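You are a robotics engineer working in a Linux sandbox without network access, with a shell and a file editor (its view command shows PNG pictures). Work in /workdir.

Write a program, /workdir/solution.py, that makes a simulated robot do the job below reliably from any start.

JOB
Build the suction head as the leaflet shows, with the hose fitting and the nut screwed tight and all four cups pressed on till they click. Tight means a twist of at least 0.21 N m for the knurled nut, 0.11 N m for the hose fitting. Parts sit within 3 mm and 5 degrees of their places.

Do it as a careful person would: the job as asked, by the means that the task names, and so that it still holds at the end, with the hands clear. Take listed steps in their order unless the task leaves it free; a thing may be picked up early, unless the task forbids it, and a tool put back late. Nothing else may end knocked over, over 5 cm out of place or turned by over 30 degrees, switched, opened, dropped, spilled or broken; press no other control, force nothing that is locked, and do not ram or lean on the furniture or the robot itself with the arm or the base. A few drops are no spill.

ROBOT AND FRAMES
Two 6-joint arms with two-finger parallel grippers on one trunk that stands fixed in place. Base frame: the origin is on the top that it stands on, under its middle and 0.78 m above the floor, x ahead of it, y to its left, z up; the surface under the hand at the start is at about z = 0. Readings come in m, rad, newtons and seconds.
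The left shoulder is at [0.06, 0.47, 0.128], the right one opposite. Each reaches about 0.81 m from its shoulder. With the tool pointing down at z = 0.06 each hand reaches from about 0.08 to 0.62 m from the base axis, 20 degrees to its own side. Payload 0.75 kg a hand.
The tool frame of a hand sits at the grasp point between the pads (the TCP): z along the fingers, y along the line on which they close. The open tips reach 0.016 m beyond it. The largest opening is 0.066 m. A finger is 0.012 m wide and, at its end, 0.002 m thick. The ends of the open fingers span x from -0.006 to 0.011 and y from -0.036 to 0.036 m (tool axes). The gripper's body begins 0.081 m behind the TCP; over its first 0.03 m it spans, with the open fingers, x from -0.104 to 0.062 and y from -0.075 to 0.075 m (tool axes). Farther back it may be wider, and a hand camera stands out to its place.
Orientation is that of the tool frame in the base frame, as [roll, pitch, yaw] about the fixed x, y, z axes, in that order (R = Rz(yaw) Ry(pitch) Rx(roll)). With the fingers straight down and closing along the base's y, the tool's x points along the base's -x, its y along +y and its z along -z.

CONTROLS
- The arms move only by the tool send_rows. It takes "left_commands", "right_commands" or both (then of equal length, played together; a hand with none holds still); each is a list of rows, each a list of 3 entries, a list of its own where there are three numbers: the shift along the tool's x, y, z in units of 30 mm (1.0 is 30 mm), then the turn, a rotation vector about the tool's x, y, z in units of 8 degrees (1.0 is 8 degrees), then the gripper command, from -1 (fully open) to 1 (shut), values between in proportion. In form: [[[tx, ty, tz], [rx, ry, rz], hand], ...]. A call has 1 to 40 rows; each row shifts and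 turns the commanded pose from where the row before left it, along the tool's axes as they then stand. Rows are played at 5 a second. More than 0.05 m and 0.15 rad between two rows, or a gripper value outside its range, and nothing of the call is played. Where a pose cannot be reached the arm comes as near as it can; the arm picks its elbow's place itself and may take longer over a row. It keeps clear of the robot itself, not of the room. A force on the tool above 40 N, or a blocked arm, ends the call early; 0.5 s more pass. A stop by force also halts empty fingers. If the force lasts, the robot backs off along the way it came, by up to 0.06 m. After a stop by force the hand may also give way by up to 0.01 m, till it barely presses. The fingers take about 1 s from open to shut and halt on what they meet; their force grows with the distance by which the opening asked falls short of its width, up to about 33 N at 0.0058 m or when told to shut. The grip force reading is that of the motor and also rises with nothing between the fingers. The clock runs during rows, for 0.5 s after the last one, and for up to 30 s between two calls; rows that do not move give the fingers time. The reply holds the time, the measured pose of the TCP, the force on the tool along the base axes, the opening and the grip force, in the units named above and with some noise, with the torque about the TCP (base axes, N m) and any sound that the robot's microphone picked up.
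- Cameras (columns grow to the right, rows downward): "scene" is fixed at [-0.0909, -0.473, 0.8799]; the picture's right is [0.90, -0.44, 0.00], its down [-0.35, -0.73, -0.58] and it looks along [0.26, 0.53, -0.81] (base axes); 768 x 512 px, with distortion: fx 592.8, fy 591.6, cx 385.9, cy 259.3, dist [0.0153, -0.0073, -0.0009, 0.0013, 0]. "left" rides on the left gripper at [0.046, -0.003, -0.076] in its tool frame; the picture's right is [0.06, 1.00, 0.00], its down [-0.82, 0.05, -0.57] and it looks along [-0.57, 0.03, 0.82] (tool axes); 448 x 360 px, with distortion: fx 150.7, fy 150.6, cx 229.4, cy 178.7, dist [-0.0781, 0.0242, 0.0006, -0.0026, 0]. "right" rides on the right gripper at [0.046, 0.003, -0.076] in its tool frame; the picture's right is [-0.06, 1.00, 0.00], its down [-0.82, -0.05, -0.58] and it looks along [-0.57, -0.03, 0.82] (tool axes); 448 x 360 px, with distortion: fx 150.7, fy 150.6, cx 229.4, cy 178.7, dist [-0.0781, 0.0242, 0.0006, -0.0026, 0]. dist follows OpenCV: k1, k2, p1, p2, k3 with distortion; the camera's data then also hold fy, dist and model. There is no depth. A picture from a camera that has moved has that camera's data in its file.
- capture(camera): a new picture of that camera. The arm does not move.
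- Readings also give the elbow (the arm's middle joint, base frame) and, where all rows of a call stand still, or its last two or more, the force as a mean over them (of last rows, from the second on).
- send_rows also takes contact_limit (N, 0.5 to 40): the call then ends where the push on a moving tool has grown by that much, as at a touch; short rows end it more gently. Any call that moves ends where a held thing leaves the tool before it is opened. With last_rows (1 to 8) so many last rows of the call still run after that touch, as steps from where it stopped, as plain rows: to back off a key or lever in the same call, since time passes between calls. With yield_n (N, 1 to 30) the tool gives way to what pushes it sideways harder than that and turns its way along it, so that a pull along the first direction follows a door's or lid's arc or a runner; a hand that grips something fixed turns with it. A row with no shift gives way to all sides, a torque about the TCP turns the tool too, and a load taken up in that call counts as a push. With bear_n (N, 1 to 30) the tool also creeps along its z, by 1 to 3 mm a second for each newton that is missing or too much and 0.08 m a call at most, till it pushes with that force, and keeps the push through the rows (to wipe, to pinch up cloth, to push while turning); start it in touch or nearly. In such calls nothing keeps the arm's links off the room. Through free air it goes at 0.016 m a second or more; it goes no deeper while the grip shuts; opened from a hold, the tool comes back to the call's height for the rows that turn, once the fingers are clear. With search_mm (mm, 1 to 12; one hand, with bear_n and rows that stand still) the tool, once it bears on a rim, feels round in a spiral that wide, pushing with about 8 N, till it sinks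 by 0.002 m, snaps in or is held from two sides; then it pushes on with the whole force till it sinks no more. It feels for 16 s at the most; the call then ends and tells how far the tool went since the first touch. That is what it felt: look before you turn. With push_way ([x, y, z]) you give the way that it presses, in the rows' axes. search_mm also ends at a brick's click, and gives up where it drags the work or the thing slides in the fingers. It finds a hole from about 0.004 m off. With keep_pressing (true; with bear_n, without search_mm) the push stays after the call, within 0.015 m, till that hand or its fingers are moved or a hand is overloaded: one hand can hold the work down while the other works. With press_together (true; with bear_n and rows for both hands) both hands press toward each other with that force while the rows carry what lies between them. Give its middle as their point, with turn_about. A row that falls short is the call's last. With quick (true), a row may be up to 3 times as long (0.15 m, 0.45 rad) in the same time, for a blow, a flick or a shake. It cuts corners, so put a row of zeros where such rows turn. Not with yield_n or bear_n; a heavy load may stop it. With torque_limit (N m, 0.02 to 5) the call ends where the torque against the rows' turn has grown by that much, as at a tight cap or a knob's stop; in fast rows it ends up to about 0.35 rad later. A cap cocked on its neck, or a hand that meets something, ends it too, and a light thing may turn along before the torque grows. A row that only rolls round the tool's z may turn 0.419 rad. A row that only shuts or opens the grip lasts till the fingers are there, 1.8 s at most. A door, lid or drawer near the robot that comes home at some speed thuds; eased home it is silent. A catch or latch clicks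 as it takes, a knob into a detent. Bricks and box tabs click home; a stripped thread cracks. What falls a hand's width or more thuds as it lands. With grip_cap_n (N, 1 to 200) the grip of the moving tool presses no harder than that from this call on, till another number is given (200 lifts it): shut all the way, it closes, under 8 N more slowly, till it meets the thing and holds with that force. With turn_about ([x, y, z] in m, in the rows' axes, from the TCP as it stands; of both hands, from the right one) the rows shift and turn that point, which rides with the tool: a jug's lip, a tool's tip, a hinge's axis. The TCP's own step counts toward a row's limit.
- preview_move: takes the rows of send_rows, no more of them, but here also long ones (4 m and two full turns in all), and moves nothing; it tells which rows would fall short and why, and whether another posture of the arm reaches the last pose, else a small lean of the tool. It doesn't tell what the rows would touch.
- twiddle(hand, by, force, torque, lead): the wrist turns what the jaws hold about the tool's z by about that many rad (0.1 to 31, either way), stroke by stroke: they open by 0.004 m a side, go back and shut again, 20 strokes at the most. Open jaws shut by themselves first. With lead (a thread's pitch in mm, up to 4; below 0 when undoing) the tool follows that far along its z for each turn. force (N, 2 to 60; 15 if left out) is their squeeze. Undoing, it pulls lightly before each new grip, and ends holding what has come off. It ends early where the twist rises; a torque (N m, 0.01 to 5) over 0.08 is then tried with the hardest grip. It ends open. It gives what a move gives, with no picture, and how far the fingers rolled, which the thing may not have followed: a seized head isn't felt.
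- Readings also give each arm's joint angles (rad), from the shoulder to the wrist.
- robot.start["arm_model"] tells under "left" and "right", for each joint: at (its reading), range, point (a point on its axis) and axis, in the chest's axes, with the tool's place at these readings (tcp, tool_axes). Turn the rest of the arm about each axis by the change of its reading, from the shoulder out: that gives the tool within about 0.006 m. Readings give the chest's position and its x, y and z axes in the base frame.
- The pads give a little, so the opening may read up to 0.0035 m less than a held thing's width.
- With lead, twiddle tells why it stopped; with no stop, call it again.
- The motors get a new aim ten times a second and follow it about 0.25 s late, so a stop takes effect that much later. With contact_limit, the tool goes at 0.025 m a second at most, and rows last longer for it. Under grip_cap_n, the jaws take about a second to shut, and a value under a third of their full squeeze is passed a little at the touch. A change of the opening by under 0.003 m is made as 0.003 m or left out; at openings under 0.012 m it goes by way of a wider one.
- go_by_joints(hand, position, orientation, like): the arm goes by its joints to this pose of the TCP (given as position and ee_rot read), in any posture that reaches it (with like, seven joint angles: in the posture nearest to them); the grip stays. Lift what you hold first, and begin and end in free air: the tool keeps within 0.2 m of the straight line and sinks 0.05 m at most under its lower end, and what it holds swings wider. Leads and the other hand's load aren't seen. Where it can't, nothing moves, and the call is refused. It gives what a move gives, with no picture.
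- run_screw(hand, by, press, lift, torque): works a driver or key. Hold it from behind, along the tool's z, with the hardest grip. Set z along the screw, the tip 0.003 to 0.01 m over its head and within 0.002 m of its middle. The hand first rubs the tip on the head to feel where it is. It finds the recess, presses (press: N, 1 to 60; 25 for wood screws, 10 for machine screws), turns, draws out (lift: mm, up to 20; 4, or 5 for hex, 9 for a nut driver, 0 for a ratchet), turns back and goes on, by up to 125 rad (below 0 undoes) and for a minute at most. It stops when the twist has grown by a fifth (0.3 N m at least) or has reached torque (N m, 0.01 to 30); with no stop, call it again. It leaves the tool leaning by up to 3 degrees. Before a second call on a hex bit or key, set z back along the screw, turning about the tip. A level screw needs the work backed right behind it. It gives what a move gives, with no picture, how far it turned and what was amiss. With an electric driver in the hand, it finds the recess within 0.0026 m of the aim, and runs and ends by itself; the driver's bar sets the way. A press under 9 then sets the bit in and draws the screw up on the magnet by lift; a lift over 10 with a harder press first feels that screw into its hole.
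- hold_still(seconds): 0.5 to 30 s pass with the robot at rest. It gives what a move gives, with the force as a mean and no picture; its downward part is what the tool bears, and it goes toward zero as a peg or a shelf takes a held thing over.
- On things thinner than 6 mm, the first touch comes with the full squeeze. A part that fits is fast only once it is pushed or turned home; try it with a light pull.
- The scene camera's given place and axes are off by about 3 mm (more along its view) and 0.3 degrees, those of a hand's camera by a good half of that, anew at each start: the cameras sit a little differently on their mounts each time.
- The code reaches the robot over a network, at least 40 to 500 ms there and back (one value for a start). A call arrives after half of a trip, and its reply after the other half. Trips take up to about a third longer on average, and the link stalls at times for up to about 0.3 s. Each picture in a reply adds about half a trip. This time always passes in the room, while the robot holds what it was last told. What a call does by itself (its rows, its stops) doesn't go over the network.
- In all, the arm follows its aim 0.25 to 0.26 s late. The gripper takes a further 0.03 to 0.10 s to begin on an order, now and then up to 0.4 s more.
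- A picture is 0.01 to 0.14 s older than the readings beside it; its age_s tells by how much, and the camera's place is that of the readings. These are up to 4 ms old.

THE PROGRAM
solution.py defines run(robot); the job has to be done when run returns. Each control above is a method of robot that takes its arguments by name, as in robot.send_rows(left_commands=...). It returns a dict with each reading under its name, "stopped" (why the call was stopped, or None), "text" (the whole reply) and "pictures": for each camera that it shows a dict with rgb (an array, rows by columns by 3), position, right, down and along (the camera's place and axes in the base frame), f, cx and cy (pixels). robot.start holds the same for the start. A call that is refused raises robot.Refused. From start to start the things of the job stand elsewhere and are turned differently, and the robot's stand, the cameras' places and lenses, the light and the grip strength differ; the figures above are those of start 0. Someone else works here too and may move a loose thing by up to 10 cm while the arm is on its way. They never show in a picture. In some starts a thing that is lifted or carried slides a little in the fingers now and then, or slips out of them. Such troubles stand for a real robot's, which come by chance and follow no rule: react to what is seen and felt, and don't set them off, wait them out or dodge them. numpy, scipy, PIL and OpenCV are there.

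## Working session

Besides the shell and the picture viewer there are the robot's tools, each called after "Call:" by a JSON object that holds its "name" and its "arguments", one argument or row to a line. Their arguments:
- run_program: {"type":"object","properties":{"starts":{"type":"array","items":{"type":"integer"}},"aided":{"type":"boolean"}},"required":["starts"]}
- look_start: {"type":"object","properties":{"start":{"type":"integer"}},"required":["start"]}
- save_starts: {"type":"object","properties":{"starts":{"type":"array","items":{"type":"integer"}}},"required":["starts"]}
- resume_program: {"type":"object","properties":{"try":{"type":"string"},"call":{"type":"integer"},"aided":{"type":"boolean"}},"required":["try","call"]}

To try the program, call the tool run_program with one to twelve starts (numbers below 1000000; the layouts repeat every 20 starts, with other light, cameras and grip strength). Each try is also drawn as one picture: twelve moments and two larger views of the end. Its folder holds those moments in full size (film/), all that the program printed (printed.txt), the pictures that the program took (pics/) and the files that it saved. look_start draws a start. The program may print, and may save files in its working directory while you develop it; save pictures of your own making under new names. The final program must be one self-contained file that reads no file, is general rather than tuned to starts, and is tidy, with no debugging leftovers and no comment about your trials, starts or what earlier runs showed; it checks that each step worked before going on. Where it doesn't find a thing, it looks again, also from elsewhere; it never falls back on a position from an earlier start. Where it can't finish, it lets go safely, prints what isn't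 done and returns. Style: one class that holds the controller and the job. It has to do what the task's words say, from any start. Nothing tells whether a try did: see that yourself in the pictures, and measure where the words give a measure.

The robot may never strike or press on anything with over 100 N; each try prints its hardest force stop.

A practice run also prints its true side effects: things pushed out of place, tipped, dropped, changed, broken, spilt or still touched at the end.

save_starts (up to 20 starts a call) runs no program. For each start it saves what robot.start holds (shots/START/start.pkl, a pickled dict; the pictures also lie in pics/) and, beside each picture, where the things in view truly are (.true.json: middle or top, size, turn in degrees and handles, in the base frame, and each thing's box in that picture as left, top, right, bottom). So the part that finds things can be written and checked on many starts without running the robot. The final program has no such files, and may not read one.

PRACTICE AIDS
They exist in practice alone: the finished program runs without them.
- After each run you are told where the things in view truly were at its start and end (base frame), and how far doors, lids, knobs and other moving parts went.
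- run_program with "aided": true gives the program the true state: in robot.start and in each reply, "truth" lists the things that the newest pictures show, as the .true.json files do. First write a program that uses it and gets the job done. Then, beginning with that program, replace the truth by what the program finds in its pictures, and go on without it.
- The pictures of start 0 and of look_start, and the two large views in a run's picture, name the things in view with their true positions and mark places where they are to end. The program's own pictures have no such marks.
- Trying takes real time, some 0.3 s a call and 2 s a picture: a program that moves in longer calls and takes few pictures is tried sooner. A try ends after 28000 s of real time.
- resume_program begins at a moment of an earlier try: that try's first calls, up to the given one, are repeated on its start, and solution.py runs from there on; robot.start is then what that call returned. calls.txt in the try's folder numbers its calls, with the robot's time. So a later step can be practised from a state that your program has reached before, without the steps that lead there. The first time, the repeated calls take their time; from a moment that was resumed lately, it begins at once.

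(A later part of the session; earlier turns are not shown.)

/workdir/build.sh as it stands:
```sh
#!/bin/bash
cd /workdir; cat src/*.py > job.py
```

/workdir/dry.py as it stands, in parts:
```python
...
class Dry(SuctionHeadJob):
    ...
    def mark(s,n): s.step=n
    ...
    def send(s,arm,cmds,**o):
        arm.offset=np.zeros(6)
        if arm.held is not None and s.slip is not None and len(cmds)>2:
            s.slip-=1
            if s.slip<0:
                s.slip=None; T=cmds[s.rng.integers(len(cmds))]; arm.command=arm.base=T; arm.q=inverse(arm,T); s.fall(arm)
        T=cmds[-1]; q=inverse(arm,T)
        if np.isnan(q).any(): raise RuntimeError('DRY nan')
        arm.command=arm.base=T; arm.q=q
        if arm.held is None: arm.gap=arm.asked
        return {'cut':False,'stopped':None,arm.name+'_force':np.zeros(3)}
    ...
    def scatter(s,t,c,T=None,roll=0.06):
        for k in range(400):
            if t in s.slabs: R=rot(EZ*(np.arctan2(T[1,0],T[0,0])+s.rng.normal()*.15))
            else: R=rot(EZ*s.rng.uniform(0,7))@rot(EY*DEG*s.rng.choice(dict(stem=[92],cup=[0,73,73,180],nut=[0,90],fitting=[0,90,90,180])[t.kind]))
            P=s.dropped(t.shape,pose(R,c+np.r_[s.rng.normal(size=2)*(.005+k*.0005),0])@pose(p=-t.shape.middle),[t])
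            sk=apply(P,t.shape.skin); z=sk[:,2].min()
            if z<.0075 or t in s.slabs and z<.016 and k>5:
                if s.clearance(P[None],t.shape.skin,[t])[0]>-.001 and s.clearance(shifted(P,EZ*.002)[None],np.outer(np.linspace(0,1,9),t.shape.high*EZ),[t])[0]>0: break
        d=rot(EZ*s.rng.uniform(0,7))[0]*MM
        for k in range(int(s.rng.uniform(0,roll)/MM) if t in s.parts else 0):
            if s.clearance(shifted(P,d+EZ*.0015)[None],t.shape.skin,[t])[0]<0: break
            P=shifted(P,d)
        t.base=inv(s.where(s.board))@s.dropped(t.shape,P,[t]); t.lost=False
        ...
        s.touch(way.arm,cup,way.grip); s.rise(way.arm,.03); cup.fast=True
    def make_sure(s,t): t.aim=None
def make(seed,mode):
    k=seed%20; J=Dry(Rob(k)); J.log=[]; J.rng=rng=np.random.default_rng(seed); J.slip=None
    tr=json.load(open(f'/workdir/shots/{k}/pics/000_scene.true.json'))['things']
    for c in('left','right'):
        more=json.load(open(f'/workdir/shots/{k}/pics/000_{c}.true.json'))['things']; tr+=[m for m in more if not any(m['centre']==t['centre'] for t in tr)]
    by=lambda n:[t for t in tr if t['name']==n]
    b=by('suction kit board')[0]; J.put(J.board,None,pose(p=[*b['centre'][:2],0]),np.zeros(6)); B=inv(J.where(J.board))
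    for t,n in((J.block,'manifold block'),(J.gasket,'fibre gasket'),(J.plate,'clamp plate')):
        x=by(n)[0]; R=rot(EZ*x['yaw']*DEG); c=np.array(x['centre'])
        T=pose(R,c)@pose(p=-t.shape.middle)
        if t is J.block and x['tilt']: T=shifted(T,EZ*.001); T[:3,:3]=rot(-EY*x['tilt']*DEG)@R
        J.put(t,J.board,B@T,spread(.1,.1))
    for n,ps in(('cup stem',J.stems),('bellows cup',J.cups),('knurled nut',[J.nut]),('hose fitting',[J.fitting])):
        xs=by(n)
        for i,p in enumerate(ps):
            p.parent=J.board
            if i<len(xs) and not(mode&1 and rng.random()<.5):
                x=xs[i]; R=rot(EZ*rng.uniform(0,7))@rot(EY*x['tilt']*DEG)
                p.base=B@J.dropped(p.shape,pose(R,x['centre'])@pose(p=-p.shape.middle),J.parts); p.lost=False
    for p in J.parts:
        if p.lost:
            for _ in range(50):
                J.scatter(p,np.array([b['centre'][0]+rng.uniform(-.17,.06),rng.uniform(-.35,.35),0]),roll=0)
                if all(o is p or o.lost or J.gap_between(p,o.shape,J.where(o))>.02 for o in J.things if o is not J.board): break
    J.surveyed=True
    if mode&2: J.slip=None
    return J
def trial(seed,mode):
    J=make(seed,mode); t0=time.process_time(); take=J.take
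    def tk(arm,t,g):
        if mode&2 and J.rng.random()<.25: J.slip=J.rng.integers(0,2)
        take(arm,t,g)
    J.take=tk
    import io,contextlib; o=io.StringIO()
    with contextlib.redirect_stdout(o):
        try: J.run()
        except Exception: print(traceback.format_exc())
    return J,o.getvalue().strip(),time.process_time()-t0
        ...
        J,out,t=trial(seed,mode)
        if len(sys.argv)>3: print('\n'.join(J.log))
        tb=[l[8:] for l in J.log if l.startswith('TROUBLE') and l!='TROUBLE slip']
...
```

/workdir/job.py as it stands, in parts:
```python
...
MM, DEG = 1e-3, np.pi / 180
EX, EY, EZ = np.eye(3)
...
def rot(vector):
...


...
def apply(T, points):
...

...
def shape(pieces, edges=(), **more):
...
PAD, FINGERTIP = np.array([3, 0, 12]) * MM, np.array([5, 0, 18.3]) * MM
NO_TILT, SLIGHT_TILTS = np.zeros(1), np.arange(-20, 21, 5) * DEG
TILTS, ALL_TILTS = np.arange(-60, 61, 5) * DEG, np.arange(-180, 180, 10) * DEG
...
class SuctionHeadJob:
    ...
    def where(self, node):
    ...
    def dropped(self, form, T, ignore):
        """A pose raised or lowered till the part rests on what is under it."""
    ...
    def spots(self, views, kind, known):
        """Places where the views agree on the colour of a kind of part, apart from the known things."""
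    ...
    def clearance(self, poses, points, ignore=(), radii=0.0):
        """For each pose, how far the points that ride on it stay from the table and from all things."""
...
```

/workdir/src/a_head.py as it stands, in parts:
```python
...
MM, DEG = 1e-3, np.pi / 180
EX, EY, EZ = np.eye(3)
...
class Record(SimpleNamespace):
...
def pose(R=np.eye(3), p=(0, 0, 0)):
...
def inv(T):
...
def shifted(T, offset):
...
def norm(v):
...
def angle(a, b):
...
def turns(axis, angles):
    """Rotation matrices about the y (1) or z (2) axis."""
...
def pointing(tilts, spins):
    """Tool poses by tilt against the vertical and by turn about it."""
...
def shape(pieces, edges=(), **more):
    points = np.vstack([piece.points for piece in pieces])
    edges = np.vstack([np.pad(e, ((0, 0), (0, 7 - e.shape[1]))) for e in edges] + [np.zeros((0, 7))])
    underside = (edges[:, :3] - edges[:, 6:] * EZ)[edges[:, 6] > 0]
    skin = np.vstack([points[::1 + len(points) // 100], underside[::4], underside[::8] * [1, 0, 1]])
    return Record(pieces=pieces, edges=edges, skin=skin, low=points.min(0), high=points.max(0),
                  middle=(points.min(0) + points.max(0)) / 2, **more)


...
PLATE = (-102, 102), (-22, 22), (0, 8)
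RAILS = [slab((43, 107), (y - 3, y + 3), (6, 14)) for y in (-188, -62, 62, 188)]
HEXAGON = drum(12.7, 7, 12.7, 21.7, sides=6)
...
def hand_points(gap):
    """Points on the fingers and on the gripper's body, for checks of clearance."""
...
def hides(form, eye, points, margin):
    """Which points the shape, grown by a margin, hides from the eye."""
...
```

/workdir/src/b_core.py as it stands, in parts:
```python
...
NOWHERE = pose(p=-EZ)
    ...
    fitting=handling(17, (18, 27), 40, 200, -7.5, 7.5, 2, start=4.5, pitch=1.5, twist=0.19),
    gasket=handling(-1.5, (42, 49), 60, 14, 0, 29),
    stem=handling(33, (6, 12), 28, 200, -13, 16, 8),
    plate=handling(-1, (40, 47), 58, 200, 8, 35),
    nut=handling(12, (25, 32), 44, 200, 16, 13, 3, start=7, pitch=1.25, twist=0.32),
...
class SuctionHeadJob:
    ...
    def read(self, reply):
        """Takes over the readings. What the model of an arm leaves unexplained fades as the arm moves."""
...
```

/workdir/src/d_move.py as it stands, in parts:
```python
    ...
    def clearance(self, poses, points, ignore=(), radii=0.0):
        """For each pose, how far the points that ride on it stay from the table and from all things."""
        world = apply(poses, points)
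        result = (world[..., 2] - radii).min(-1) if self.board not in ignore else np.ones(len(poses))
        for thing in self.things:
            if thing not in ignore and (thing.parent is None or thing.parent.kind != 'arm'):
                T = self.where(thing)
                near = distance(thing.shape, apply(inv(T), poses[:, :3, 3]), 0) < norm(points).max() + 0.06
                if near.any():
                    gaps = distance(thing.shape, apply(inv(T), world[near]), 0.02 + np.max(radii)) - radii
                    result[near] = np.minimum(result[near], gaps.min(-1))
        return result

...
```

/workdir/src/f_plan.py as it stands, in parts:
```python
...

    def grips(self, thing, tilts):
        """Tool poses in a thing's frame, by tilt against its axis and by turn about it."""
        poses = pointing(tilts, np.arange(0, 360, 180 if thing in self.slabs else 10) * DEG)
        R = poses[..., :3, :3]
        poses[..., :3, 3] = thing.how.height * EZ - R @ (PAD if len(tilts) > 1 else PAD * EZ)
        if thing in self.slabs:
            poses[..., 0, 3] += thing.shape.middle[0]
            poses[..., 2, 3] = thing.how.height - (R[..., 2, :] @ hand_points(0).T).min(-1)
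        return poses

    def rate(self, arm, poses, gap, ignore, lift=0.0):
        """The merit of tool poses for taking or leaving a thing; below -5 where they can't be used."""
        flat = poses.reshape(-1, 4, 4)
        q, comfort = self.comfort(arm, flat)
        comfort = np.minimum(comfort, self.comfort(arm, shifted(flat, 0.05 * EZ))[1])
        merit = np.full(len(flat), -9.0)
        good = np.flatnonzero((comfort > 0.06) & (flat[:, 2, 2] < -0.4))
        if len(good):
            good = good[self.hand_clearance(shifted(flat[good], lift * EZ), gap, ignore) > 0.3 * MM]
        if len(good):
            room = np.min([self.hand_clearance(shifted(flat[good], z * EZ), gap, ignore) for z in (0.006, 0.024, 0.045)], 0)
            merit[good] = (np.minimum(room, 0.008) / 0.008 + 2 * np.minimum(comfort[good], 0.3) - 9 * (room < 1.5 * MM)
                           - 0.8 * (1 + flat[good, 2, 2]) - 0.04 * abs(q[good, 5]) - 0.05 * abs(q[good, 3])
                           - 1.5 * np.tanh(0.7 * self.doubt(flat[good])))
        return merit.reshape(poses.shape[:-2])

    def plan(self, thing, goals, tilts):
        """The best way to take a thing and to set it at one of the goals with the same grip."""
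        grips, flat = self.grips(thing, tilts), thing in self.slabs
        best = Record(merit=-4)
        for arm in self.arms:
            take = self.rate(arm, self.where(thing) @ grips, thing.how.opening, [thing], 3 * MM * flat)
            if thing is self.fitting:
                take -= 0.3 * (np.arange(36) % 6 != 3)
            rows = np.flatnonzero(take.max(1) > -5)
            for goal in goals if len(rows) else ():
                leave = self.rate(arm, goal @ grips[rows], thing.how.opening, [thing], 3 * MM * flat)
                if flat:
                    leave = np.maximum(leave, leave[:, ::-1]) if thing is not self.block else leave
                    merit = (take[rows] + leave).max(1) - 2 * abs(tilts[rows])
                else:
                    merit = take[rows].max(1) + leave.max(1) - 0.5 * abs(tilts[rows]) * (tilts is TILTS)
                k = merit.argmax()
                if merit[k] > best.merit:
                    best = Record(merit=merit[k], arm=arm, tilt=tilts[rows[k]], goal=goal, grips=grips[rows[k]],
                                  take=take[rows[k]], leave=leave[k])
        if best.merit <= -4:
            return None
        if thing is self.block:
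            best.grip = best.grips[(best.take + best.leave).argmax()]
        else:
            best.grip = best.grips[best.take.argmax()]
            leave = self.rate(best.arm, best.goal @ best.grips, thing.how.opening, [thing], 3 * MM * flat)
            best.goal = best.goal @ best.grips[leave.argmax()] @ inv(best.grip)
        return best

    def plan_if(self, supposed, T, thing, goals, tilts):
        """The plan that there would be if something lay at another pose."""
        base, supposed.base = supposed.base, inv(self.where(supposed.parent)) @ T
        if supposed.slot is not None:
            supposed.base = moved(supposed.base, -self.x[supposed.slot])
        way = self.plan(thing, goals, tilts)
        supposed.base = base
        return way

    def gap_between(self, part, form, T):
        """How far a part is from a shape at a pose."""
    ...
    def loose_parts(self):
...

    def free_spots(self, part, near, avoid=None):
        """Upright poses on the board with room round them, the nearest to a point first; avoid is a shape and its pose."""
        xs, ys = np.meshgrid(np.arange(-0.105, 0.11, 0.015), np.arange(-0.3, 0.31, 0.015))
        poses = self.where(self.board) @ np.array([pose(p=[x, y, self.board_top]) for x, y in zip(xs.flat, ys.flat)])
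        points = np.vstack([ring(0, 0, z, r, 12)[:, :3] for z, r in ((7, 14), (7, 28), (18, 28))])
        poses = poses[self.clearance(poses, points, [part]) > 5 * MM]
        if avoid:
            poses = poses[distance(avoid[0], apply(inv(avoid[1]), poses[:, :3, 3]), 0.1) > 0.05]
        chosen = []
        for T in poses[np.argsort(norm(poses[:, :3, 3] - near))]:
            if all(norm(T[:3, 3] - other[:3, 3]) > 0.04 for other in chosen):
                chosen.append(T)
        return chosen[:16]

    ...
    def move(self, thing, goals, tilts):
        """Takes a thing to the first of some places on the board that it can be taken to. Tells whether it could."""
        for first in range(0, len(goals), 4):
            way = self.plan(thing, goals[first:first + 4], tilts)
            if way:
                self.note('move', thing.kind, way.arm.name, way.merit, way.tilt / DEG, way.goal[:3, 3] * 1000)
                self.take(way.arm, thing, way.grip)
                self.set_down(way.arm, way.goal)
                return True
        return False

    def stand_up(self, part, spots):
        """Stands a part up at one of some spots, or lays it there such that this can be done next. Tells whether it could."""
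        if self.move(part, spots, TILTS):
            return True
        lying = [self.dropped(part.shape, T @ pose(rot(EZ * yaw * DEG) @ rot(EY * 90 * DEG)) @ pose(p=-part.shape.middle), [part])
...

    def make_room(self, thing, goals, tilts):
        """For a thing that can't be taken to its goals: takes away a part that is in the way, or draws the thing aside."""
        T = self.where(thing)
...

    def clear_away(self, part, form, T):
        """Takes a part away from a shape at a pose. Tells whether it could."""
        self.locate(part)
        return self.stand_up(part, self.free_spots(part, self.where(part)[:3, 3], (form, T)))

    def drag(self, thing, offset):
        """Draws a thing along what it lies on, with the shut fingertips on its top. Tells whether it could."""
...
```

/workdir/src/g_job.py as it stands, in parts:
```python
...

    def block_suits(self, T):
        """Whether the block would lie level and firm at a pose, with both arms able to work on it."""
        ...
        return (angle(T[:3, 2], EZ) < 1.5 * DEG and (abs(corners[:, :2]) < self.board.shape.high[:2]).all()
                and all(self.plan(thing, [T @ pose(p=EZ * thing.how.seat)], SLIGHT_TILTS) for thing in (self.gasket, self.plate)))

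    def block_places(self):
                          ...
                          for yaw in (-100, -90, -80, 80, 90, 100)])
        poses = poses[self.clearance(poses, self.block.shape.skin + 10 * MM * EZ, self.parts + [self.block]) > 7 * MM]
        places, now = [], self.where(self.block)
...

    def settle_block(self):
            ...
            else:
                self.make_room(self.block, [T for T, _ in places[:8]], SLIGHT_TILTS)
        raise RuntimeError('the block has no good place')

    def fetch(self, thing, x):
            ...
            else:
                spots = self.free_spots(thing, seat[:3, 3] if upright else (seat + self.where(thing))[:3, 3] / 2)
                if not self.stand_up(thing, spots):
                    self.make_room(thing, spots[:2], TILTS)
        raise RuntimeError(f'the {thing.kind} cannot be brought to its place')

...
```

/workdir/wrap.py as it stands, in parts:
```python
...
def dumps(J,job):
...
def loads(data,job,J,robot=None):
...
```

```bash
cd /workdir; python3 - <<'E'
s=open('dry.py').read()
s=s.replace("b=by('suction kit board')[0];","b=dict(centre=np.array(by('clamp plate')[0]['centre'])-[.075,-.125,0] if by('clamp plate') else np.array(by('fibre gasket')[0]['centre'])-[.075,.125,0]);")
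s=s.replace("x=by(n)[0]; R=rot","x=(by(n)+[dict(yaw=-90,tilt=0,centre=b['centre']*[1,1,0]+([.075,.125,.0155] if t is J.gasket else [.075,-.125,.018] if t is J.plate else [-.06,-.045,.037]))])[0]; R=rot")
open('dry.py','w').write(s)
E
(timeout 570 python3 dry.py 0 "[7,8,9,12,13,14,15]" > v/d2.txt 2>&1;  timeout 380 python3 dry.py 3 "range(100,106)" >> v/d2.txt 2>&1 ) & timeout 560 python3 dry.py 3 "range(20,32)" > v/d1.txt 2>&1; cat v/d2.txt v/d1.txt | cut -c1-300
```

```text
7 ok 27s moves 4 drags 1 routes 1 slips 0  
8 ok 22s moves 4 drags 0 routes 1 slips 0  
9 ok 15s moves 3 drags 0 routes 6 slips 0  
12 ok 25s moves 5 drags 0 routes 3 slips 0  
13 ok 28s moves 6 drags 0 routes 5 slips 0  
14 ok 18s moves 4 drags 0 routes 5 slips 0  
15 ok 22s moves 5 drags 0 routes 4 slips 0  
100 ok 40s moves 7 drags 1 routes 4 slips 5  
101 ok 41s moves 10 drags 2 routes 13 slips 9  
102 FAIL recover  trouble: DRY nan. 60s moves 3 drags 1 routes 5 slips 3 {'the stem cannot be taken': 9, 'DRY nan': 4} 
103 ok 43s moves 7 drags 2 routes 11 slips 5  
104 ok 27s moves 5 drags 0 routes 2 slips 3  
105 ok 41s moves 9 drags 1 routes 5 slips 4  
20 ok 51s moves 9 drags 0 routes 20 slips 0  
21 ok 68s moves 19 drags 1 routes 5 slips 8  
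22 FAIL lay on the gasket  trouble: the gasket cannot be taken. 13s moves 6 drags 0 routes 0 slips 2 {'the gasket cannot be taken': 11, 'DRY nan': 3} 
23 FAIL lay on the gasket  trouble: the gasket cannot be taken. 86s moves 5 drags 0 routes 4 slips 2 {'the gasket cannot be taken': 12} 
24 ok 77s moves 11 drags 2 routes 12 slips 6  
25 FAIL put in the stems  trouble: the stem cannot be taken. 179s moves 6 drags 0 routes 0 slips 1 {'the stem cannot be taken': 13} 
```

```bash
cd /workdir; cat > top.py <<'E'
from job import *
COL=dict(board=(150,180,200),block=(130,130,130),gasket=(40,60,220),plate=(220,80,40),stem=(0,170,210),cup=(150,160,0),nut=(0,0,0),fitting=(0,100,255),trunk=(90,90,90),foot=(200,200,200),backdrop=(220,220,220))
def top(J,title='',k=.62,mark=None):
    im=np.full((int(560*k),int(860*k),3),255,np.uint8); P=lambda p:np.round(np.c_[430-p[:,1]*1000,540-p[:,0]*1000]*k*8).astype(np.int32)
    for t in sorted(J.things,key=lambda t:(t is not J.board,J.where(t)[2,3]+t.shape.high[2])):
        if t.lost: continue
        for i,pc in enumerate(t.shape.pieces):
            h=cv2.convexHull(P(apply(J.where(t),pc.points))); c=COL[t.kind] if not(t is J.board and i) else (110,130,150)
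            cv2.fillConvexPoly(im,h,c,cv2.LINE_AA,3); cv2.polylines(im,[h],True,(60,60,60),1,cv2.LINE_AA,3)
    if mark is not None: cv2.circle(im,tuple(int(x) for x in P(apply(J.where(mark),mark.shape.middle)[None])[0]//8),int(45*k),(255,0,255),1)
    cv2.putText(im,title,(4,16),0,.5,(0,0,0),1); return im
def sheet(ims,path,cols=3):
    ims=ims+[ims[0]*0+255]*(-len(ims)%cols); cv2.imwrite(path,np.vstack([np.hstack(ims[i:i+cols]) for i in range(0,len(ims),cols)]))
E
python3 - <<'E'
s=open('/workdir/dry.py').read()
s=s.replace("    def make_sure(s,t): t.aim=None\n","""    def make_sure(s,t): t.aim=None
    def attempt(s,*a):
        r=super().attempt(*a)
        if r and r!='slip':
            s.fails+=1
            if s.fails>=3: raise StopIteration(r)
        return r
    def locate(s,t): s.current=t; super().locate(t)
    fails=0; current=None
""")
s=s.replace("        except Exception: print","        except StopIteration as e: print('Last',e)\n        except Exception: print")
s=s.replace("        if len(sys.argv)>3:","        if 'built' not in out: import wrap; del J.take; open(f'v/dry{seed}.pkl','wb').write(wrap.dumps(J,job))\n        if len(sys.argv)>3:")
open('/workdir/dry.py','w').write(s)
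E
cd /workdir; (python3 dry.py 3 "[102,22]" > v/d2.txt 2>&1 & python3 dry.py 3 "[23,25]" > v/d1.txt 2>&1; wait); cat v/d2.txt v/d1.txt | cut -c1-300
cat > dv.py <<'E'
import sys,job,wrap,top,dry
from job import *
def load(s): return wrap.loads(open(f'v/dry{s}.pkl','rb').read(),job,object.__new__(dry.Dry))
if __name__=='__main__':
    ims=[]
    for s in sys.argv[1:]:
        J=load(s); ims.append(top.top(J,s,mark=J.current)); print(s,J.current.kind,J.where(J.current)[:3,3]*1000,J.where(J.current)[:3,2]*10,*J.log[-5:],sep=' | ')
    top.sheet(ims,'v/dv.png')
E
python3 dv.py 102 22 23 25 | cut -c1-400
```

```text
102 FAIL put in the stems  the stem cannot be taken 36s moves 3 drags 1 routes 5 slips 3 {'the stem cannot be taken': 3} 
22 FAIL lay on the gasket  the gasket cannot be taken 13s moves 6 drags 0 routes 0 slips 2 {'the gasket cannot be taken': 3} 
23 FAIL lay on the gasket  the gasket cannot be taken 41s moves 5 drags 0 routes 4 slips 2 {'the gasket cannot be taken': 3} 
25 FAIL put in the stems  the stem cannot be taken 85s moves 6 drags 0 routes 0 slips 1 {'the stem cannot be taken': 3} 
102 | stem | [297.  74.  16.] | [-6. -8. -0.] | TROUBLE slip | move cup right 3.2 0.0 [307. -58.   6.] | TROUBLE the stem cannot be taken | TROUBLE the stem cannot be taken | TROUBLE the stem cannot be taken
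22 | gasket | [292.  68.   6.] | [ 0.  0. 10.] | move stem left 3.2 0.0 [277. 302.   6.] | move cup left 2.5 -25.0 [277. 257.   6.] | TROUBLE the gasket cannot be taken | TROUBLE the gasket cannot be taken | TROUBLE the gasket cannot be taken
23 | stem | [171. 157.  16.] | [ 5.  9. -0.] | move cup left 3.2 0.0 [337. 137.   6.] | TROUBLE the gasket cannot be taken | TROUBLE the gasket cannot be taken | route 7 -0.5 | TROUBLE the gasket cannot be taken
25 | nut | [238. 200.  21.] | [-3. -9.  0.] | fetch stem right 3.2 0.0 | move cup left 2.0 55.0 [411. 219.   6.] | TROUBLE the stem cannot be taken | TROUBLE the stem cannot be taken | TROUBLE the stem cannot be taken
```

View /workdir/v/dv.png

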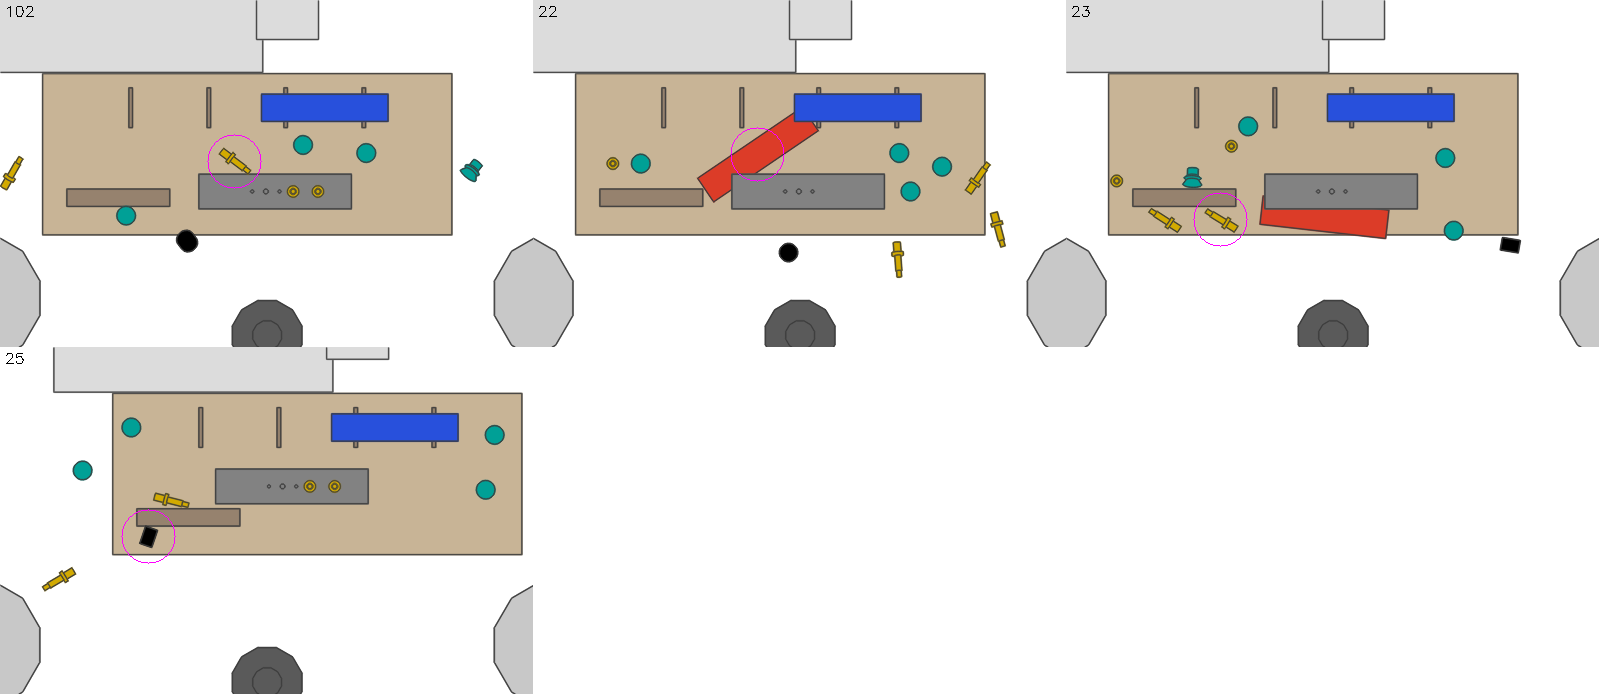

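```bash
cd /workdir; cat > ed.py <<'E'
def sub(f,a,b,n=1):
    f=f if '/' in f else '/workdir/src/'+f
    s=open(f).read(); assert s.count(a)>=1,(f,a); open(f,'w').write(s.replace(a,b) if n==0 else s.replace(a,b,n))
def between(f,a,b,new):
    f=f if '/' in f else '/workdir/src/'+f
    s=open(f).read(); i=s.index(a); j=s.index(b,i) if b else len(s); open(f,'w').write(s[:i]+new+s[j:])
E
python3 - <<'E'
from ed import *
between('f_plan.py',"    def stand_up(","    def make_room(",'''    def lying_places(self, part, spots):
        """Poses on its side from which a part can be stood up, the best first."""
        poses = [T @ pose(rot(EZ * yaw * DEG) @ rot(EY * 90 * DEG)) @ pose(p=-part.shape.middle)
                 for T in spots[:3] for yaw in range(0, 360, 45)]
        poses = [self.dropped(part.shape, T, [part]) for T in poses]
        ways = [(self.plan_if(part, T, part, spots[:1], TILTS[::3]), T) for T in poses]
        return [T for way, T in sorted((item for item in ways if item[0]), key=lambda item: -item[0].merit)]

    def stand_up(self, part, spots):
        """Stands a part up at one of some spots, or lays it such that this can be done next. Tells whether it could."""
        return self.move(part, spots, TILTS) or self.move(part, self.lying_places(part, spots), ALL_TILTS)

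''')
sub('g_job.py',"self.make_room(thing, spots[:2], TILTS)","self.make_room(thing, self.lying_places(thing, spots)[:3], ALL_TILTS)")
sub('./dry.py',"        if np.isnan(q).any(): raise RuntimeError('DRY nan')\n","        if np.isnan(q).any(): T,q=arm.base,arm.q\n")
sub('./dry.py',"            if z<.0075 or t in s.slabs and z<.016 and k>5:\n","            if t in s.slabs:\n                g=np.array([(x,y,t.shape.low[2]) for x in np.linspace(t.shape.low[0],t.shape.high[0],25) for y in np.linspace(t.shape.low[1],t.shape.high[1],6)])\n                if (z<.0075 or z<.016 and k>5) and s.clearance(shifted(P,EZ*.0015)[None],g,[t])[0]>0: break\n            elif z<.0075:\n")
sub('./dry.py',"k*.0005","k*.0002")
E
./build.sh; python3 -m cProfile -s tottime dry.py 3 "[25]" | head -24 | cut -c1-150
```

```text
25 ok 39s moves 12 drags 2 routes 7 slips 7  
         11303785 function calls (11104156 primitive calls) in 42.532 seconds

   Ordered by: internal time

   ncalls  tottime  percall  cumtime  percall filename:lineno(function)
   973772   20.115    0.000   20.115    0.000 {method 'reduce' of 'numpy.ufunc' objects}
   138793    8.167    0.000   27.573    0.000 job.py:222(distance)
   221298    3.764    0.000    4.066    0.000 job.py:45(apply)
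     4984    1.338    0.000   36.714    0.007 job.py:1039(clearance)
   366921    0.541    0.000    0.747    0.000 _twodim_base_impl.py:176(eye)
   157197    0.527    0.000    1.089    0.000 _linalg.py:2623(norm)
   143598    0.479    0.000    0.913    0.000 job.py:41(inv)
   119268    0.467    0.000    0.467    0.000 {Rodrigues}
272839/92158    0.413    0.000    2.187    0.000 job.py:543(where)
    50254    0.393    0.000    0.618    0.000 function_base.py:26(linspace)
    75142    0.380    0.000    0.427    0.000 job.py:90(turns)
   116711    0.361    0.000    1.277    0.000 job.py:55(moved)
   270971    0.313    0.000    0.828    0.000 job.py:35(pose)
     4804    0.266    0.000    0.647    0.000 job.py:361(inverse)
     3553    0.223    0.000    0.899    0.000 job.py:212(hand_points)
    10809    0.223    0.000    0.669    0.000 job.py:346(forward)
   464081    0.170    0.000    0.170    0.000 {built-in method numpy.zeros}
      895    0.154    0.000    4.949    0.006 job.py:901(dropped)
```

```bash
cd /workdir; python3 - <<'E'
from ed import *
between('a_head.py',"    result = np.maximum(form.low - points","def hides(",'''    x, y, z = (abs(points[..., k] - form.middle[k]) - (form.high - form.low)[k] / 2 for k in range(3))
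    result = np.maximum(np.maximum(x, y), z)
    near = result < reach
    if near.any():
        close = np.vstack([points[near].T, np.ones(near.sum())])
        result[near] = np.min([(piece.planes @ close).max(0) for piece in form.pieces], 0)
    return result


''')
E
./build.sh; (timeout 570 python3 dry.py 3 "range(100,125)" > v/d2.txt 2>&1 ) & timeout 570 python3 dry.py 3 "range(20,45)" > v/d1.txt 2>&1; wait; cat v/d2.txt v/d1.txt | grep -c " ok"; cat v/d2.txt v/d1.txt | grep "FAIL\|{\|HIT" | cut -c1-300; tail -n 3 v/d1.txt
```

```text
46
111 FAIL lay on the gasket  the gasket cannot be taken 6s moves 5 drags 1 routes 0 slips 3 {'the gasket cannot be taken': 3} 
116 FAIL put in the hose fitting  the fitting cannot be taken 12s moves 3 drags 0 routes 5 slips 1 {'the fitting cannot be taken': 3} 
37 FAIL lay on the clamp plate  the plate cannot be taken 8s moves 4 drags 1 routes 3 slips 2 {'the plate cannot be taken': 3} 
38 FAIL put on the cups  the cup cannot be taken 21s moves 11 drags 0 routes 18 slips 5 {'the cup cannot be taken': 3} 
42 ok 18s moves 11 drags 2 routes 5 slips 4  
43 ok 13s moves 8 drags 2 routes 4 slips 5  
44 ok 12s moves 9 drags 0 routes 4 slips 7  
```

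```bash
cd /workdir; python3 dv.py 111 116 37 38 | cut -c1-330
```

```text
111 | gasket | [305.  40.   6.] | [ 0.  0. 10.] | move cup right 3.2 0.0 [ 307. -208.    6.] | move cup left 2.5 140.0 [292. 274.  21.] | TROUBLE the gasket cannot be taken | TROUBLE the gasket cannot be taken | TROUBLE the gasket cannot be taken
116 | fitting | [336.  41.  17.] | [10.  2.  0.] | SLIP fitting [336.2  40.8  17. ] [9.8 2.2 0. ] | TROUBLE slip | TROUBLE the fitting cannot be taken | TROUBLE the fitting cannot be taken | TROUBLE the fitting cannot be taken
37 | plate | [286. -84.   6.] | [ 0.  0. 10.] | SLIP plate [286. -84.   6.] [ 0.  0. 10.] | TROUBLE slip | TROUBLE the plate cannot be taken | TROUBLE the plate cannot be taken | TROUBLE the plate cannot be taken
38 | cup | [377.  54.  32.] | [  0.   0. -10.] | route 5 -0.4 | TROUBLE the cup cannot be taken | route 5 -0.5 | route 5 -0.5 | TROUBLE the cup cannot be taken
```

View /workdir/v/dv.png

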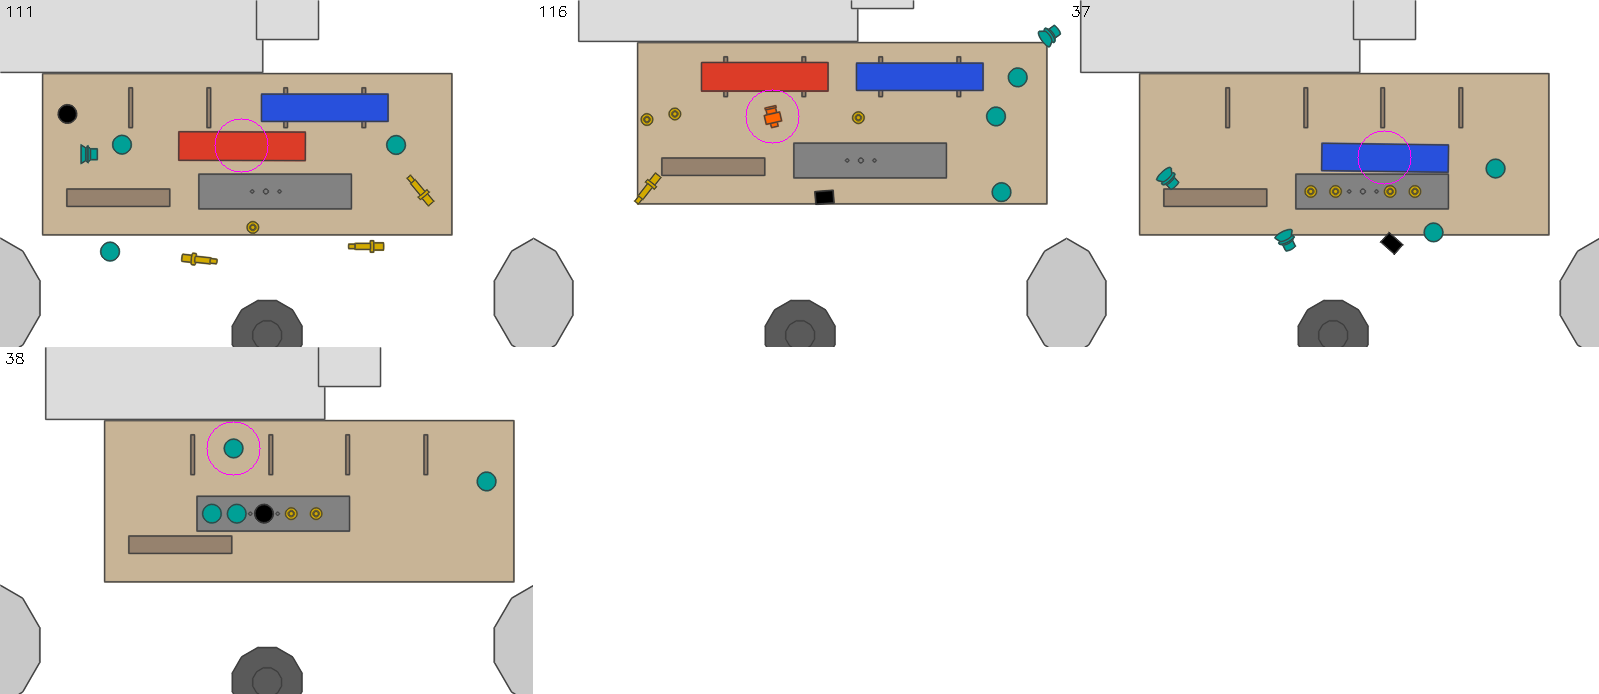

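```bash
cd /workdir; python3 - <<'E'
from ed import *
sub('a_head.py',"underside[::4], underside[::8] * [1, 0, 1]])","underside, underside[::4] * [1, 0, 1]])")
sub('b_core.py',"(42, 49), 60, 14","(42, 49), 56, 14")
sub('b_core.py',"(40, 47), 58, 200","(40, 47), 54, 200")
between('f_plan.py',"    def lying_places(","    def clear_away(",'''    def handy_places(self, part, avoid):
        """Poses near the arms: on its side where the part can be stood up from there, and then upside down."""
        spots = [T for arm in self.arms
                 for T in self.free_spots(part, arm.shoulder * [1, 0.5, 0] + 0.26 * EX, avoid)[:2]]
        rated = []
        for spot in spots:
            for yaw, tilt in [(yaw, 90) for yaw in range(0, 360, 45)] + [(0, 180)] * (180 in part.shape.rests):
                T = spot @ pose(rot(EZ * yaw * DEG) @ rot(EY * tilt * DEG)) @ pose(p=-part.shape.middle)
                T = self.dropped(part.shape, T, [part])
                way = self.plan_if(part, T, part, [spot], TILTS[::3])
                if way or tilt == 180:
                    rated.append(((way.merit if way else -9) - norm(T[:3, 3] - self.where(part)[:3, 3]), T))
        return [T for _, T in sorted(rated, key=lambda item: -item[0])]

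    def stand_up(self, part, near, avoid=None):
        """Stands a part up near a point, or puts it where that is easier. Tells whether it could."""
        return (self.move(part, self.free_spots(part, near, avoid), TILTS)
                or self.move(part, self.handy_places(part, avoid), ALL_TILTS))

    def slides(self, thing, tilts):
        """Level offsets by which a thing can slide freely to where it can be taken, the best first."""
        T, ways = self.where(thing), turns(2, np.arange(0, 360, 15) * DEG)[..., 0]
        offsets = ways[:, None] * np.arange(5, 95, 5)[:, None] * MM
        track = shifted(np.tile(T, (offsets.size // 3, 1, 1)), offsets.reshape(-1, 3) + 2.5 * MM * EZ)
        free = self.clearance(track, thing.shape.skin, [thing]).reshape(len(ways), -1) > 0
        offsets = offsets[np.logical_and.accumulate(free, 1)]
        if thing in self.parts:
            offsets = offsets[norm(offsets) > 0.018][::5]
        grips = T @ self.grips(thing, tilts)
        grips = grips[grips[..., 2, 2] < -0.9]
        if not len(offsets) * len(grips):
            return []
        poses = shifted(np.tile(grips, (len(offsets), 1, 1, 1)), offsets[:, None])
        merit = np.max([self.rate_grips(arm, thing, poses).max(1) for arm in self.arms], 0) - 10 * norm(offsets)
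        return [offsets[k] for k in np.argsort(-merit) if merit[k] > -5]

    def make_room(self, thing, goals, tilts):
        """For a thing that can't be taken to its goals: takes away a part that is in the way, or draws it aside."""
        T = self.where(thing)
        near = [part for part in self.loose_parts() if part is not thing and self.gap_between(part, thing.shape, T) < 0.05]
        if not (any(self.plan_if(part, NOWHERE, thing, goals, tilts) and self.clear_away(part, thing.shape, T) for part in near)
                or thing is not self.block and any(self.drag(thing, offset) for offset in self.slides(thing, tilts))
                or any(self.clear_away(part, thing.shape, T) for part in near)):
            raise RuntimeError(f'the {thing.kind} cannot be taken')

''')
sub('f_plan.py',"self.stand_up(part, self.free_spots(part, self.where(part)[:3, 3], (form, T)))","self.stand_up(part, self.where(part)[:3, 3], (form, T))")
between('f_plan.py',"    def plan(","    def plan_if(",'''    def rate_grips(self, arm, thing, poses):
        return self.rate(arm, poses, thing.how.opening, [thing], 3 * MM * (thing in self.slabs))

    def plan(self, thing, goals, tilts):
        """The best way to take a thing and to set it at one of the goals with the same grip.

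        All things but the block may arrive turned about their own axis, as far as their shape allows.
        """
        grips, best = self.grips(thing, tilts), None
        cost = abs(tilts) * (2 if thing in self.slabs else 0 if tilts is ALL_TILTS else 0.5)
        for arm in self.arms:
            take = self.rate_grips(arm, thing, self.where(thing) @ grips)
            if thing is self.fitting:
                take -= 0.3 * (np.arange(36) % 6 != 3)
            rows = np.flatnonzero(take.max(1) > -5)
            for goal in goals if len(rows) else ():
                leave = self.rate_grips(arm, thing, goal @ grips[rows])
                merit = (take[rows] - cost[rows, None])[:, :, None] + leave[:, None]
                if thing is self.block:
                    merit -= 9 * (1 - np.eye(2))
                k, first, last = np.unravel_index(merit.argmax(), merit.shape)
                if merit.max() > (best.merit if best else -4):
                    grip = grips[rows[k], first]
                    best = Record(merit=merit.max(), arm=arm, grip=grip, goal=goal @ grips[rows[k], last] @ inv(grip))
                    best.tilt = tilts[rows[k]]
        return best

''')
between('g_job.py',"            else:\n                spots = self.free_spots","        raise RuntimeError(f'the {thing.kind} cannot be brought",'''            elif not self.stand_up(thing, seat[:3, 3] if upright else (seat + self.where(thing))[:3, 3] / 2):
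                self.make_room(thing, self.handy_places(thing, None)[:8], ALL_TILTS)
''')
sub('f_plan.py',"def free_spots(self, part, near, avoid=None):","def free_spots(self, part, near, avoid):")
E
./build.sh; (timeout 570 python3 dry.py 3 "[111,116,*range(125,150)]" > v/d2.txt 2>&1 ) & timeout 570 python3 dry.py 3 "[37,38,*range(45,70)]" > v/d1.txt 2>&1; wait; cat v/d2.txt v/d1.txt | grep -c " ok"; cat v/d2.txt v/d1.txt | grep "FAIL\|{\|HIT" | cut -c1-300; tail -n 3 v/d1.txt
```

```text
48
111 FAIL lay on the gasket  the gasket cannot be taken 6s moves 6 drags 0 routes 2 slips 4 {'the gasket cannot be taken': 3} 
131 FAIL lay on the clamp plate  the plate cannot be taken 10s moves 4 drags 1 routes 2 slips 6 {'the plate cannot be taken': 3} 
134 FAIL lay on the clamp plate  the plate cannot be taken 12s moves 6 drags 1 routes 6 slips 5 {'the plate cannot be taken': 3} 
141 FAIL lay on the clamp plate  the plate cannot be taken 7s moves 6 drags 1 routes 4 slips 5 {'the plate cannot be taken': 3} 
46 FAIL lay on the clamp plate  the plate cannot be taken 12s moves 8 drags 0 routes 3 slips 4 {'the plate cannot be taken': 3} 
51 FAIL put in the stems  the stem cannot be taken 8s moves 1 drags 0 routes 4 slips 2 {'the stem cannot be taken': 3} 
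67 ok 16s moves 11 drags 0 routes 8 slips 6  
68 ok 21s moves 15 drags 2 routes 19 slips 14  
69 ok 25s moves 17 drags 1 routes 7 slips 10  
```

```bash
cd /workdir; python3 dv.py 111 131 134 141 46 51 | cut -c1-250
```

```text
111 | gasket | [299.  44.   6.] | [ 0.  0. 10.] | route 5 -0.6 | move cup left 2.5 -30.0 [292. 287.   6.] | TROUBLE the gasket cannot be taken | TROUBLE the gasket cannot be taken | TROUBLE the gasket cannot be taken
131 | plate | [ 479. -193.    0.] | [ 0.  0. 10.] | TROUBLE slip | move cup right 3.2 0.0 [397. -73.   6.] | TROUBLE the plate cannot be taken | TROUBLE the plate cannot be taken | TROUBLE the plate cannot be taken
134 | plate | [344. -14.   6.] | [ 0.  0. 10.] | TROUBLE slip | move nut left 3.2 0.0 [237.  26.   6.] | TROUBLE the plate cannot be taken | TROUBLE the plate cannot be taken | TROUBLE the plate cannot be taken
141 | plate | [355.   7.   6.] | [ 0.  0. 10.] | SLIP plate [355.1   7.    6. ] [ 0.  0. 10.] | TROUBLE slip | TROUBLE the plate cannot be taken | TROUBLE the plate cannot be taken | TROUBLE the plate cannot be taken
46 | plate | [378. -76.   6.] | [ 0.  0. 10.] | move cup left 2.7 -90.0 [292. 194.  21.] | route 5 -0.3 | TROUBLE the plate cannot be taken | TROUBLE the plate cannot be taken | TROUBLE the plate cannot be taken
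51 | stem | [181. 105.  16.] | [ 9.  3. -0.] | SLIP stem [181.  104.8  15.9] [ 9.4  3.3 -0.3] | TROUBLE slip | TROUBLE the stem cannot be taken | TROUBLE the stem cannot be taken | TROUBLE the stem cannot be taken
```

View /workdir/v/dv.png

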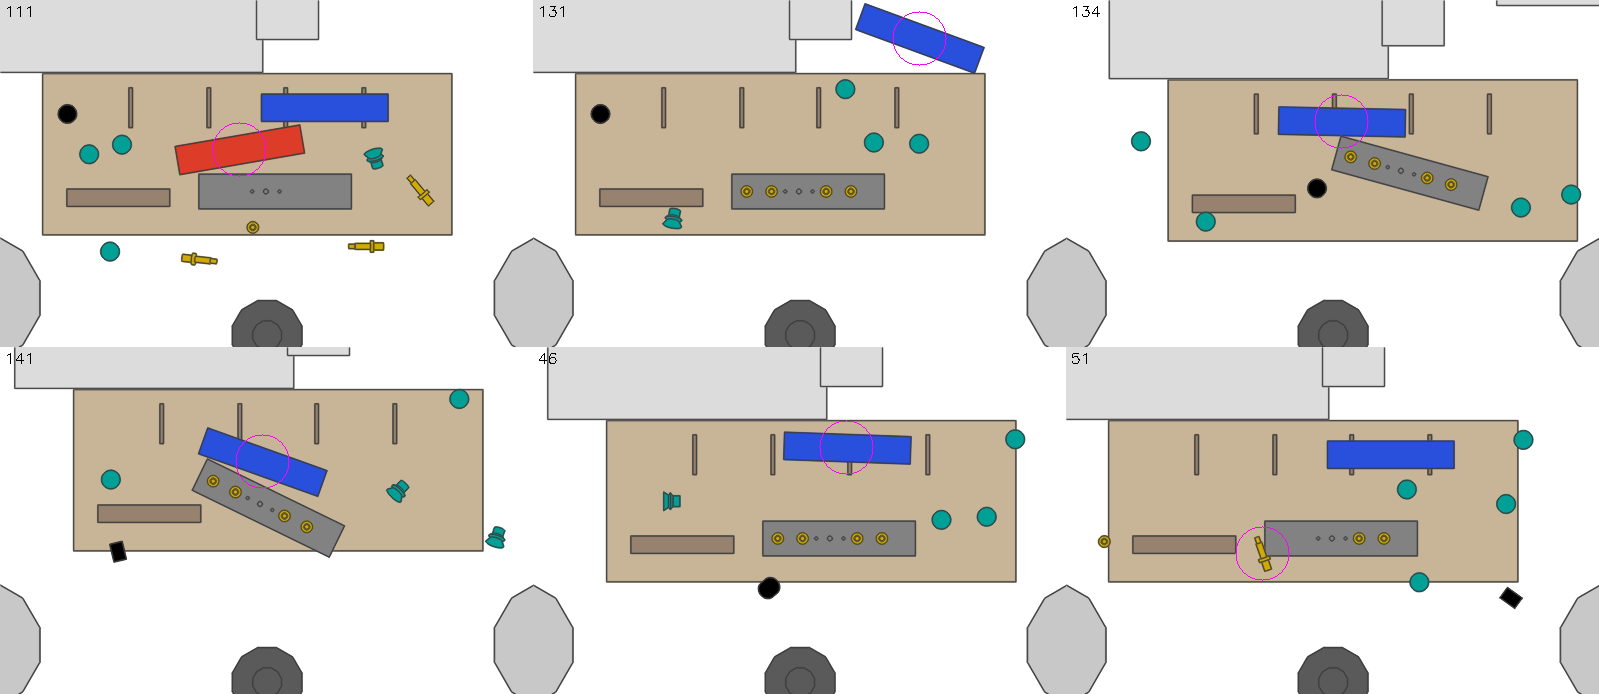

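```bash
cd /workdir; python3 - <<'E'
from ed import *
sub('a_head.py',"(y - 3, y + 3), (6, 14))","(y - 3, y + 3), (0, 14))")
between('f_plan.py',"    def grips(","    def rate(",'''    def grips(self, thing, tilts):
        """Tool poses in a thing's frame: rows by tilt against its axis (and by shift), columns by turn about it."""
        if thing in self.parts:
            poses = pointing(tilts, np.arange(0, 360, 10) * DEG) @ pose(p=-PAD if len(tilts) > 1 else -PAD * EZ)
            return shifted(poses, thing.how.height * EZ)
        poses = pointing(tilts, [0, np.pi]) @ pose(p=-PAD)
        poses[..., 2, 3] = thing.how.height - (poses[..., 2, :3] @ hand_points(0).T).min(-1)
        return np.vstack([shifted(poses, (thing.shape.middle + np.outer([1, -1], shift * EX)) * EX)
                          for shift in (0, -0.025, 0.025)])

''')
sub('f_plan.py',"        cost = abs(tilts) * (2 if thing in self.slabs else 0 if tilts is ALL_TILTS else 0.5)\n","        cost = abs(tilts) * (0 if tilts is ALL_TILTS else 0.5)\n        if thing in self.slabs:\n            cost = np.r_[4 * cost, 4 * cost + 1, 4 * cost + 1]\n")
sub('f_plan.py',"                    best.tilt = tilts[rows[k]]\n","")
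sub('f_plan.py',"way.tilt / DEG","angle(way.grip[:3, 2], -EZ) / DEG")
sub('g_job.py',"way.tilt / DEG","angle(way.grip[:3, 2], -EZ) / DEG")
between('f_plan.py',"    def make_room(","    def clear_away(",'''    def make_room(self, thing, goals, tilts):
        """Takes away a part that keeps the hand from a thing, or draws the thing aside. Tells whether it could."""
        T = self.where(thing)
        near = [part for part in self.loose_parts() if part is not thing and self.gap_between(part, thing.shape, T) < 0.05]
        return (any(self.plan_if(part, NOWHERE, thing, goals, tilts) and self.clear_away(part, thing.shape, T) for part in near)
                or thing is not self.block and any(self.drag(thing, offset) for offset in self.slides(thing, tilts))
                or any(self.clear_away(part, thing.shape, T) for part in near))

''')
between('g_job.py',"            if thing in self.slabs:\n                self.make_room","        raise RuntimeError(f'the {thing.kind} cannot be brought",'''            if thing in self.slabs:
                better = self.block_ready = self.make_room(thing, [seat], tilts)
            else:
                better = (self.stand_up(thing, seat[:3, 3] if upright else (seat + self.where(thing))[:3, 3] / 2)
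                          or self.make_room(thing, self.handy_places(thing, None)[:8], ALL_TILTS))
            if not better:
                break
''')
sub('g_job.py',"""                self.make_room(self.block, [T for T, _ in places[:8]], SLIGHT_TILTS)
""","""                if not self.make_room(self.block, [T for T, _ in places[:8]], SLIGHT_TILTS):
                    break
""")
sub('g_job.py',"all(self.plan(thing, [T @ pose(p=EZ * thing.how.seat)], SLIGHT_TILTS) for thing in (self.gasket, self.plate)))","all(self.plan_if(self.block, T, thing, [T @ pose(p=EZ * thing.how.seat)], SLIGHT_TILTS)\n                        for thing in (self.gasket, self.plate) if thing.seat is None))")
sub('g_job.py',"self.parts + [self.block]) > 7 * MM]","self.parts + self.assembly()) > 7 * MM]")
sub('g_job.py',"    def block_suits(",'''    def assembly(self):
        return [thing for thing in self.things if self.block in (thing, thing.parent)]

    def block_suits(''')
sub('d_move.py',"            if thing not in ignore and (thing.parent is None or thing.parent.kind != 'arm'):","            if thing not in ignore and not any(arm.held in (thing, thing.parent) for arm in self.arms if arm.held):")
sub('./dry.py',"t.shape.high[0],25)","t.shape.high[0],50)")
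sub('./dry.py',"np.outer(np.linspace(0,1,9),t.shape.high*EZ),[t])[0]>0","np.outer(np.linspace(0,1,19),t.shape.high*EZ),[t])[0]>.003")
sub('./dry.py',"R=rot(EZ*(np.arctan2(T[1,0],T[0,0])+s.rng.normal()*.15))","R=rot(EZ*(np.arctan2(T[1,0],T[0,0])+s.rng.normal()*.08))")
sub('./dry.py',"if s.fails>=3","if s.fails>=4")
E
grep -n "block_ready" src/*.py; ./build.sh; (timeout 570 python3 dry.py 3 "[111,131,134,141,*range(150,175)]" > v/d2.txt 2>&1 ) & timeout 570 python3 dry.py 3 "[46,51,*range(70,97)]" > v/d1.txt 2>&1; wait; cat v/d2.txt v/d1.txt | grep -c " ok"; cat v/d2.txt v/d1.txt | grep "FAIL\|{\|HIT" | cut -c1-300; tail -n 3 v/d1.txt
```

```text
src/b_core.py:78:        self.surveyed = self.block_ready = False
src/c_find.py:76:                        merit -= 0.3 * (self.block_ready and T[:3, 0] @ thing.misses[-1][:3, 0] < 0)
src/g_job.py:35:            self.block_ready = self.block_suits(self.where(self.block))
src/g_job.py:36:            if self.block_ready:
src/g_job.py:62:                better = self.block_ready = self.make_room(thing, [seat], tilts)
src/g_job.py:257:                 (not self.block_ready, 'lay the block ready', self.settle_block),
56
172 FAIL recover lf.seek_slabs(self.snap(arm.camera))))
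AttributeError: 'Rob' object has no attribute 'capture' 17s moves 13 drags 3 routes 8 slips 8 {'no free way for the right arm': 1} 
72 ok 10s moves 9 drags 0 routes 5 slips 5 {'no free way for the left arm': 1} 
74 FAIL put on the cups  trouble: slip. 20s moves 18 drags 2 routes 14 slips 15  
94 ok 20s moves 17 drags 3 routes 10 slips 9  
95 ok 11s moves 12 drags 1 routes 3 slips 6  
96 ok 11s moves 8 drags 1 routes 15 slips 3  
```

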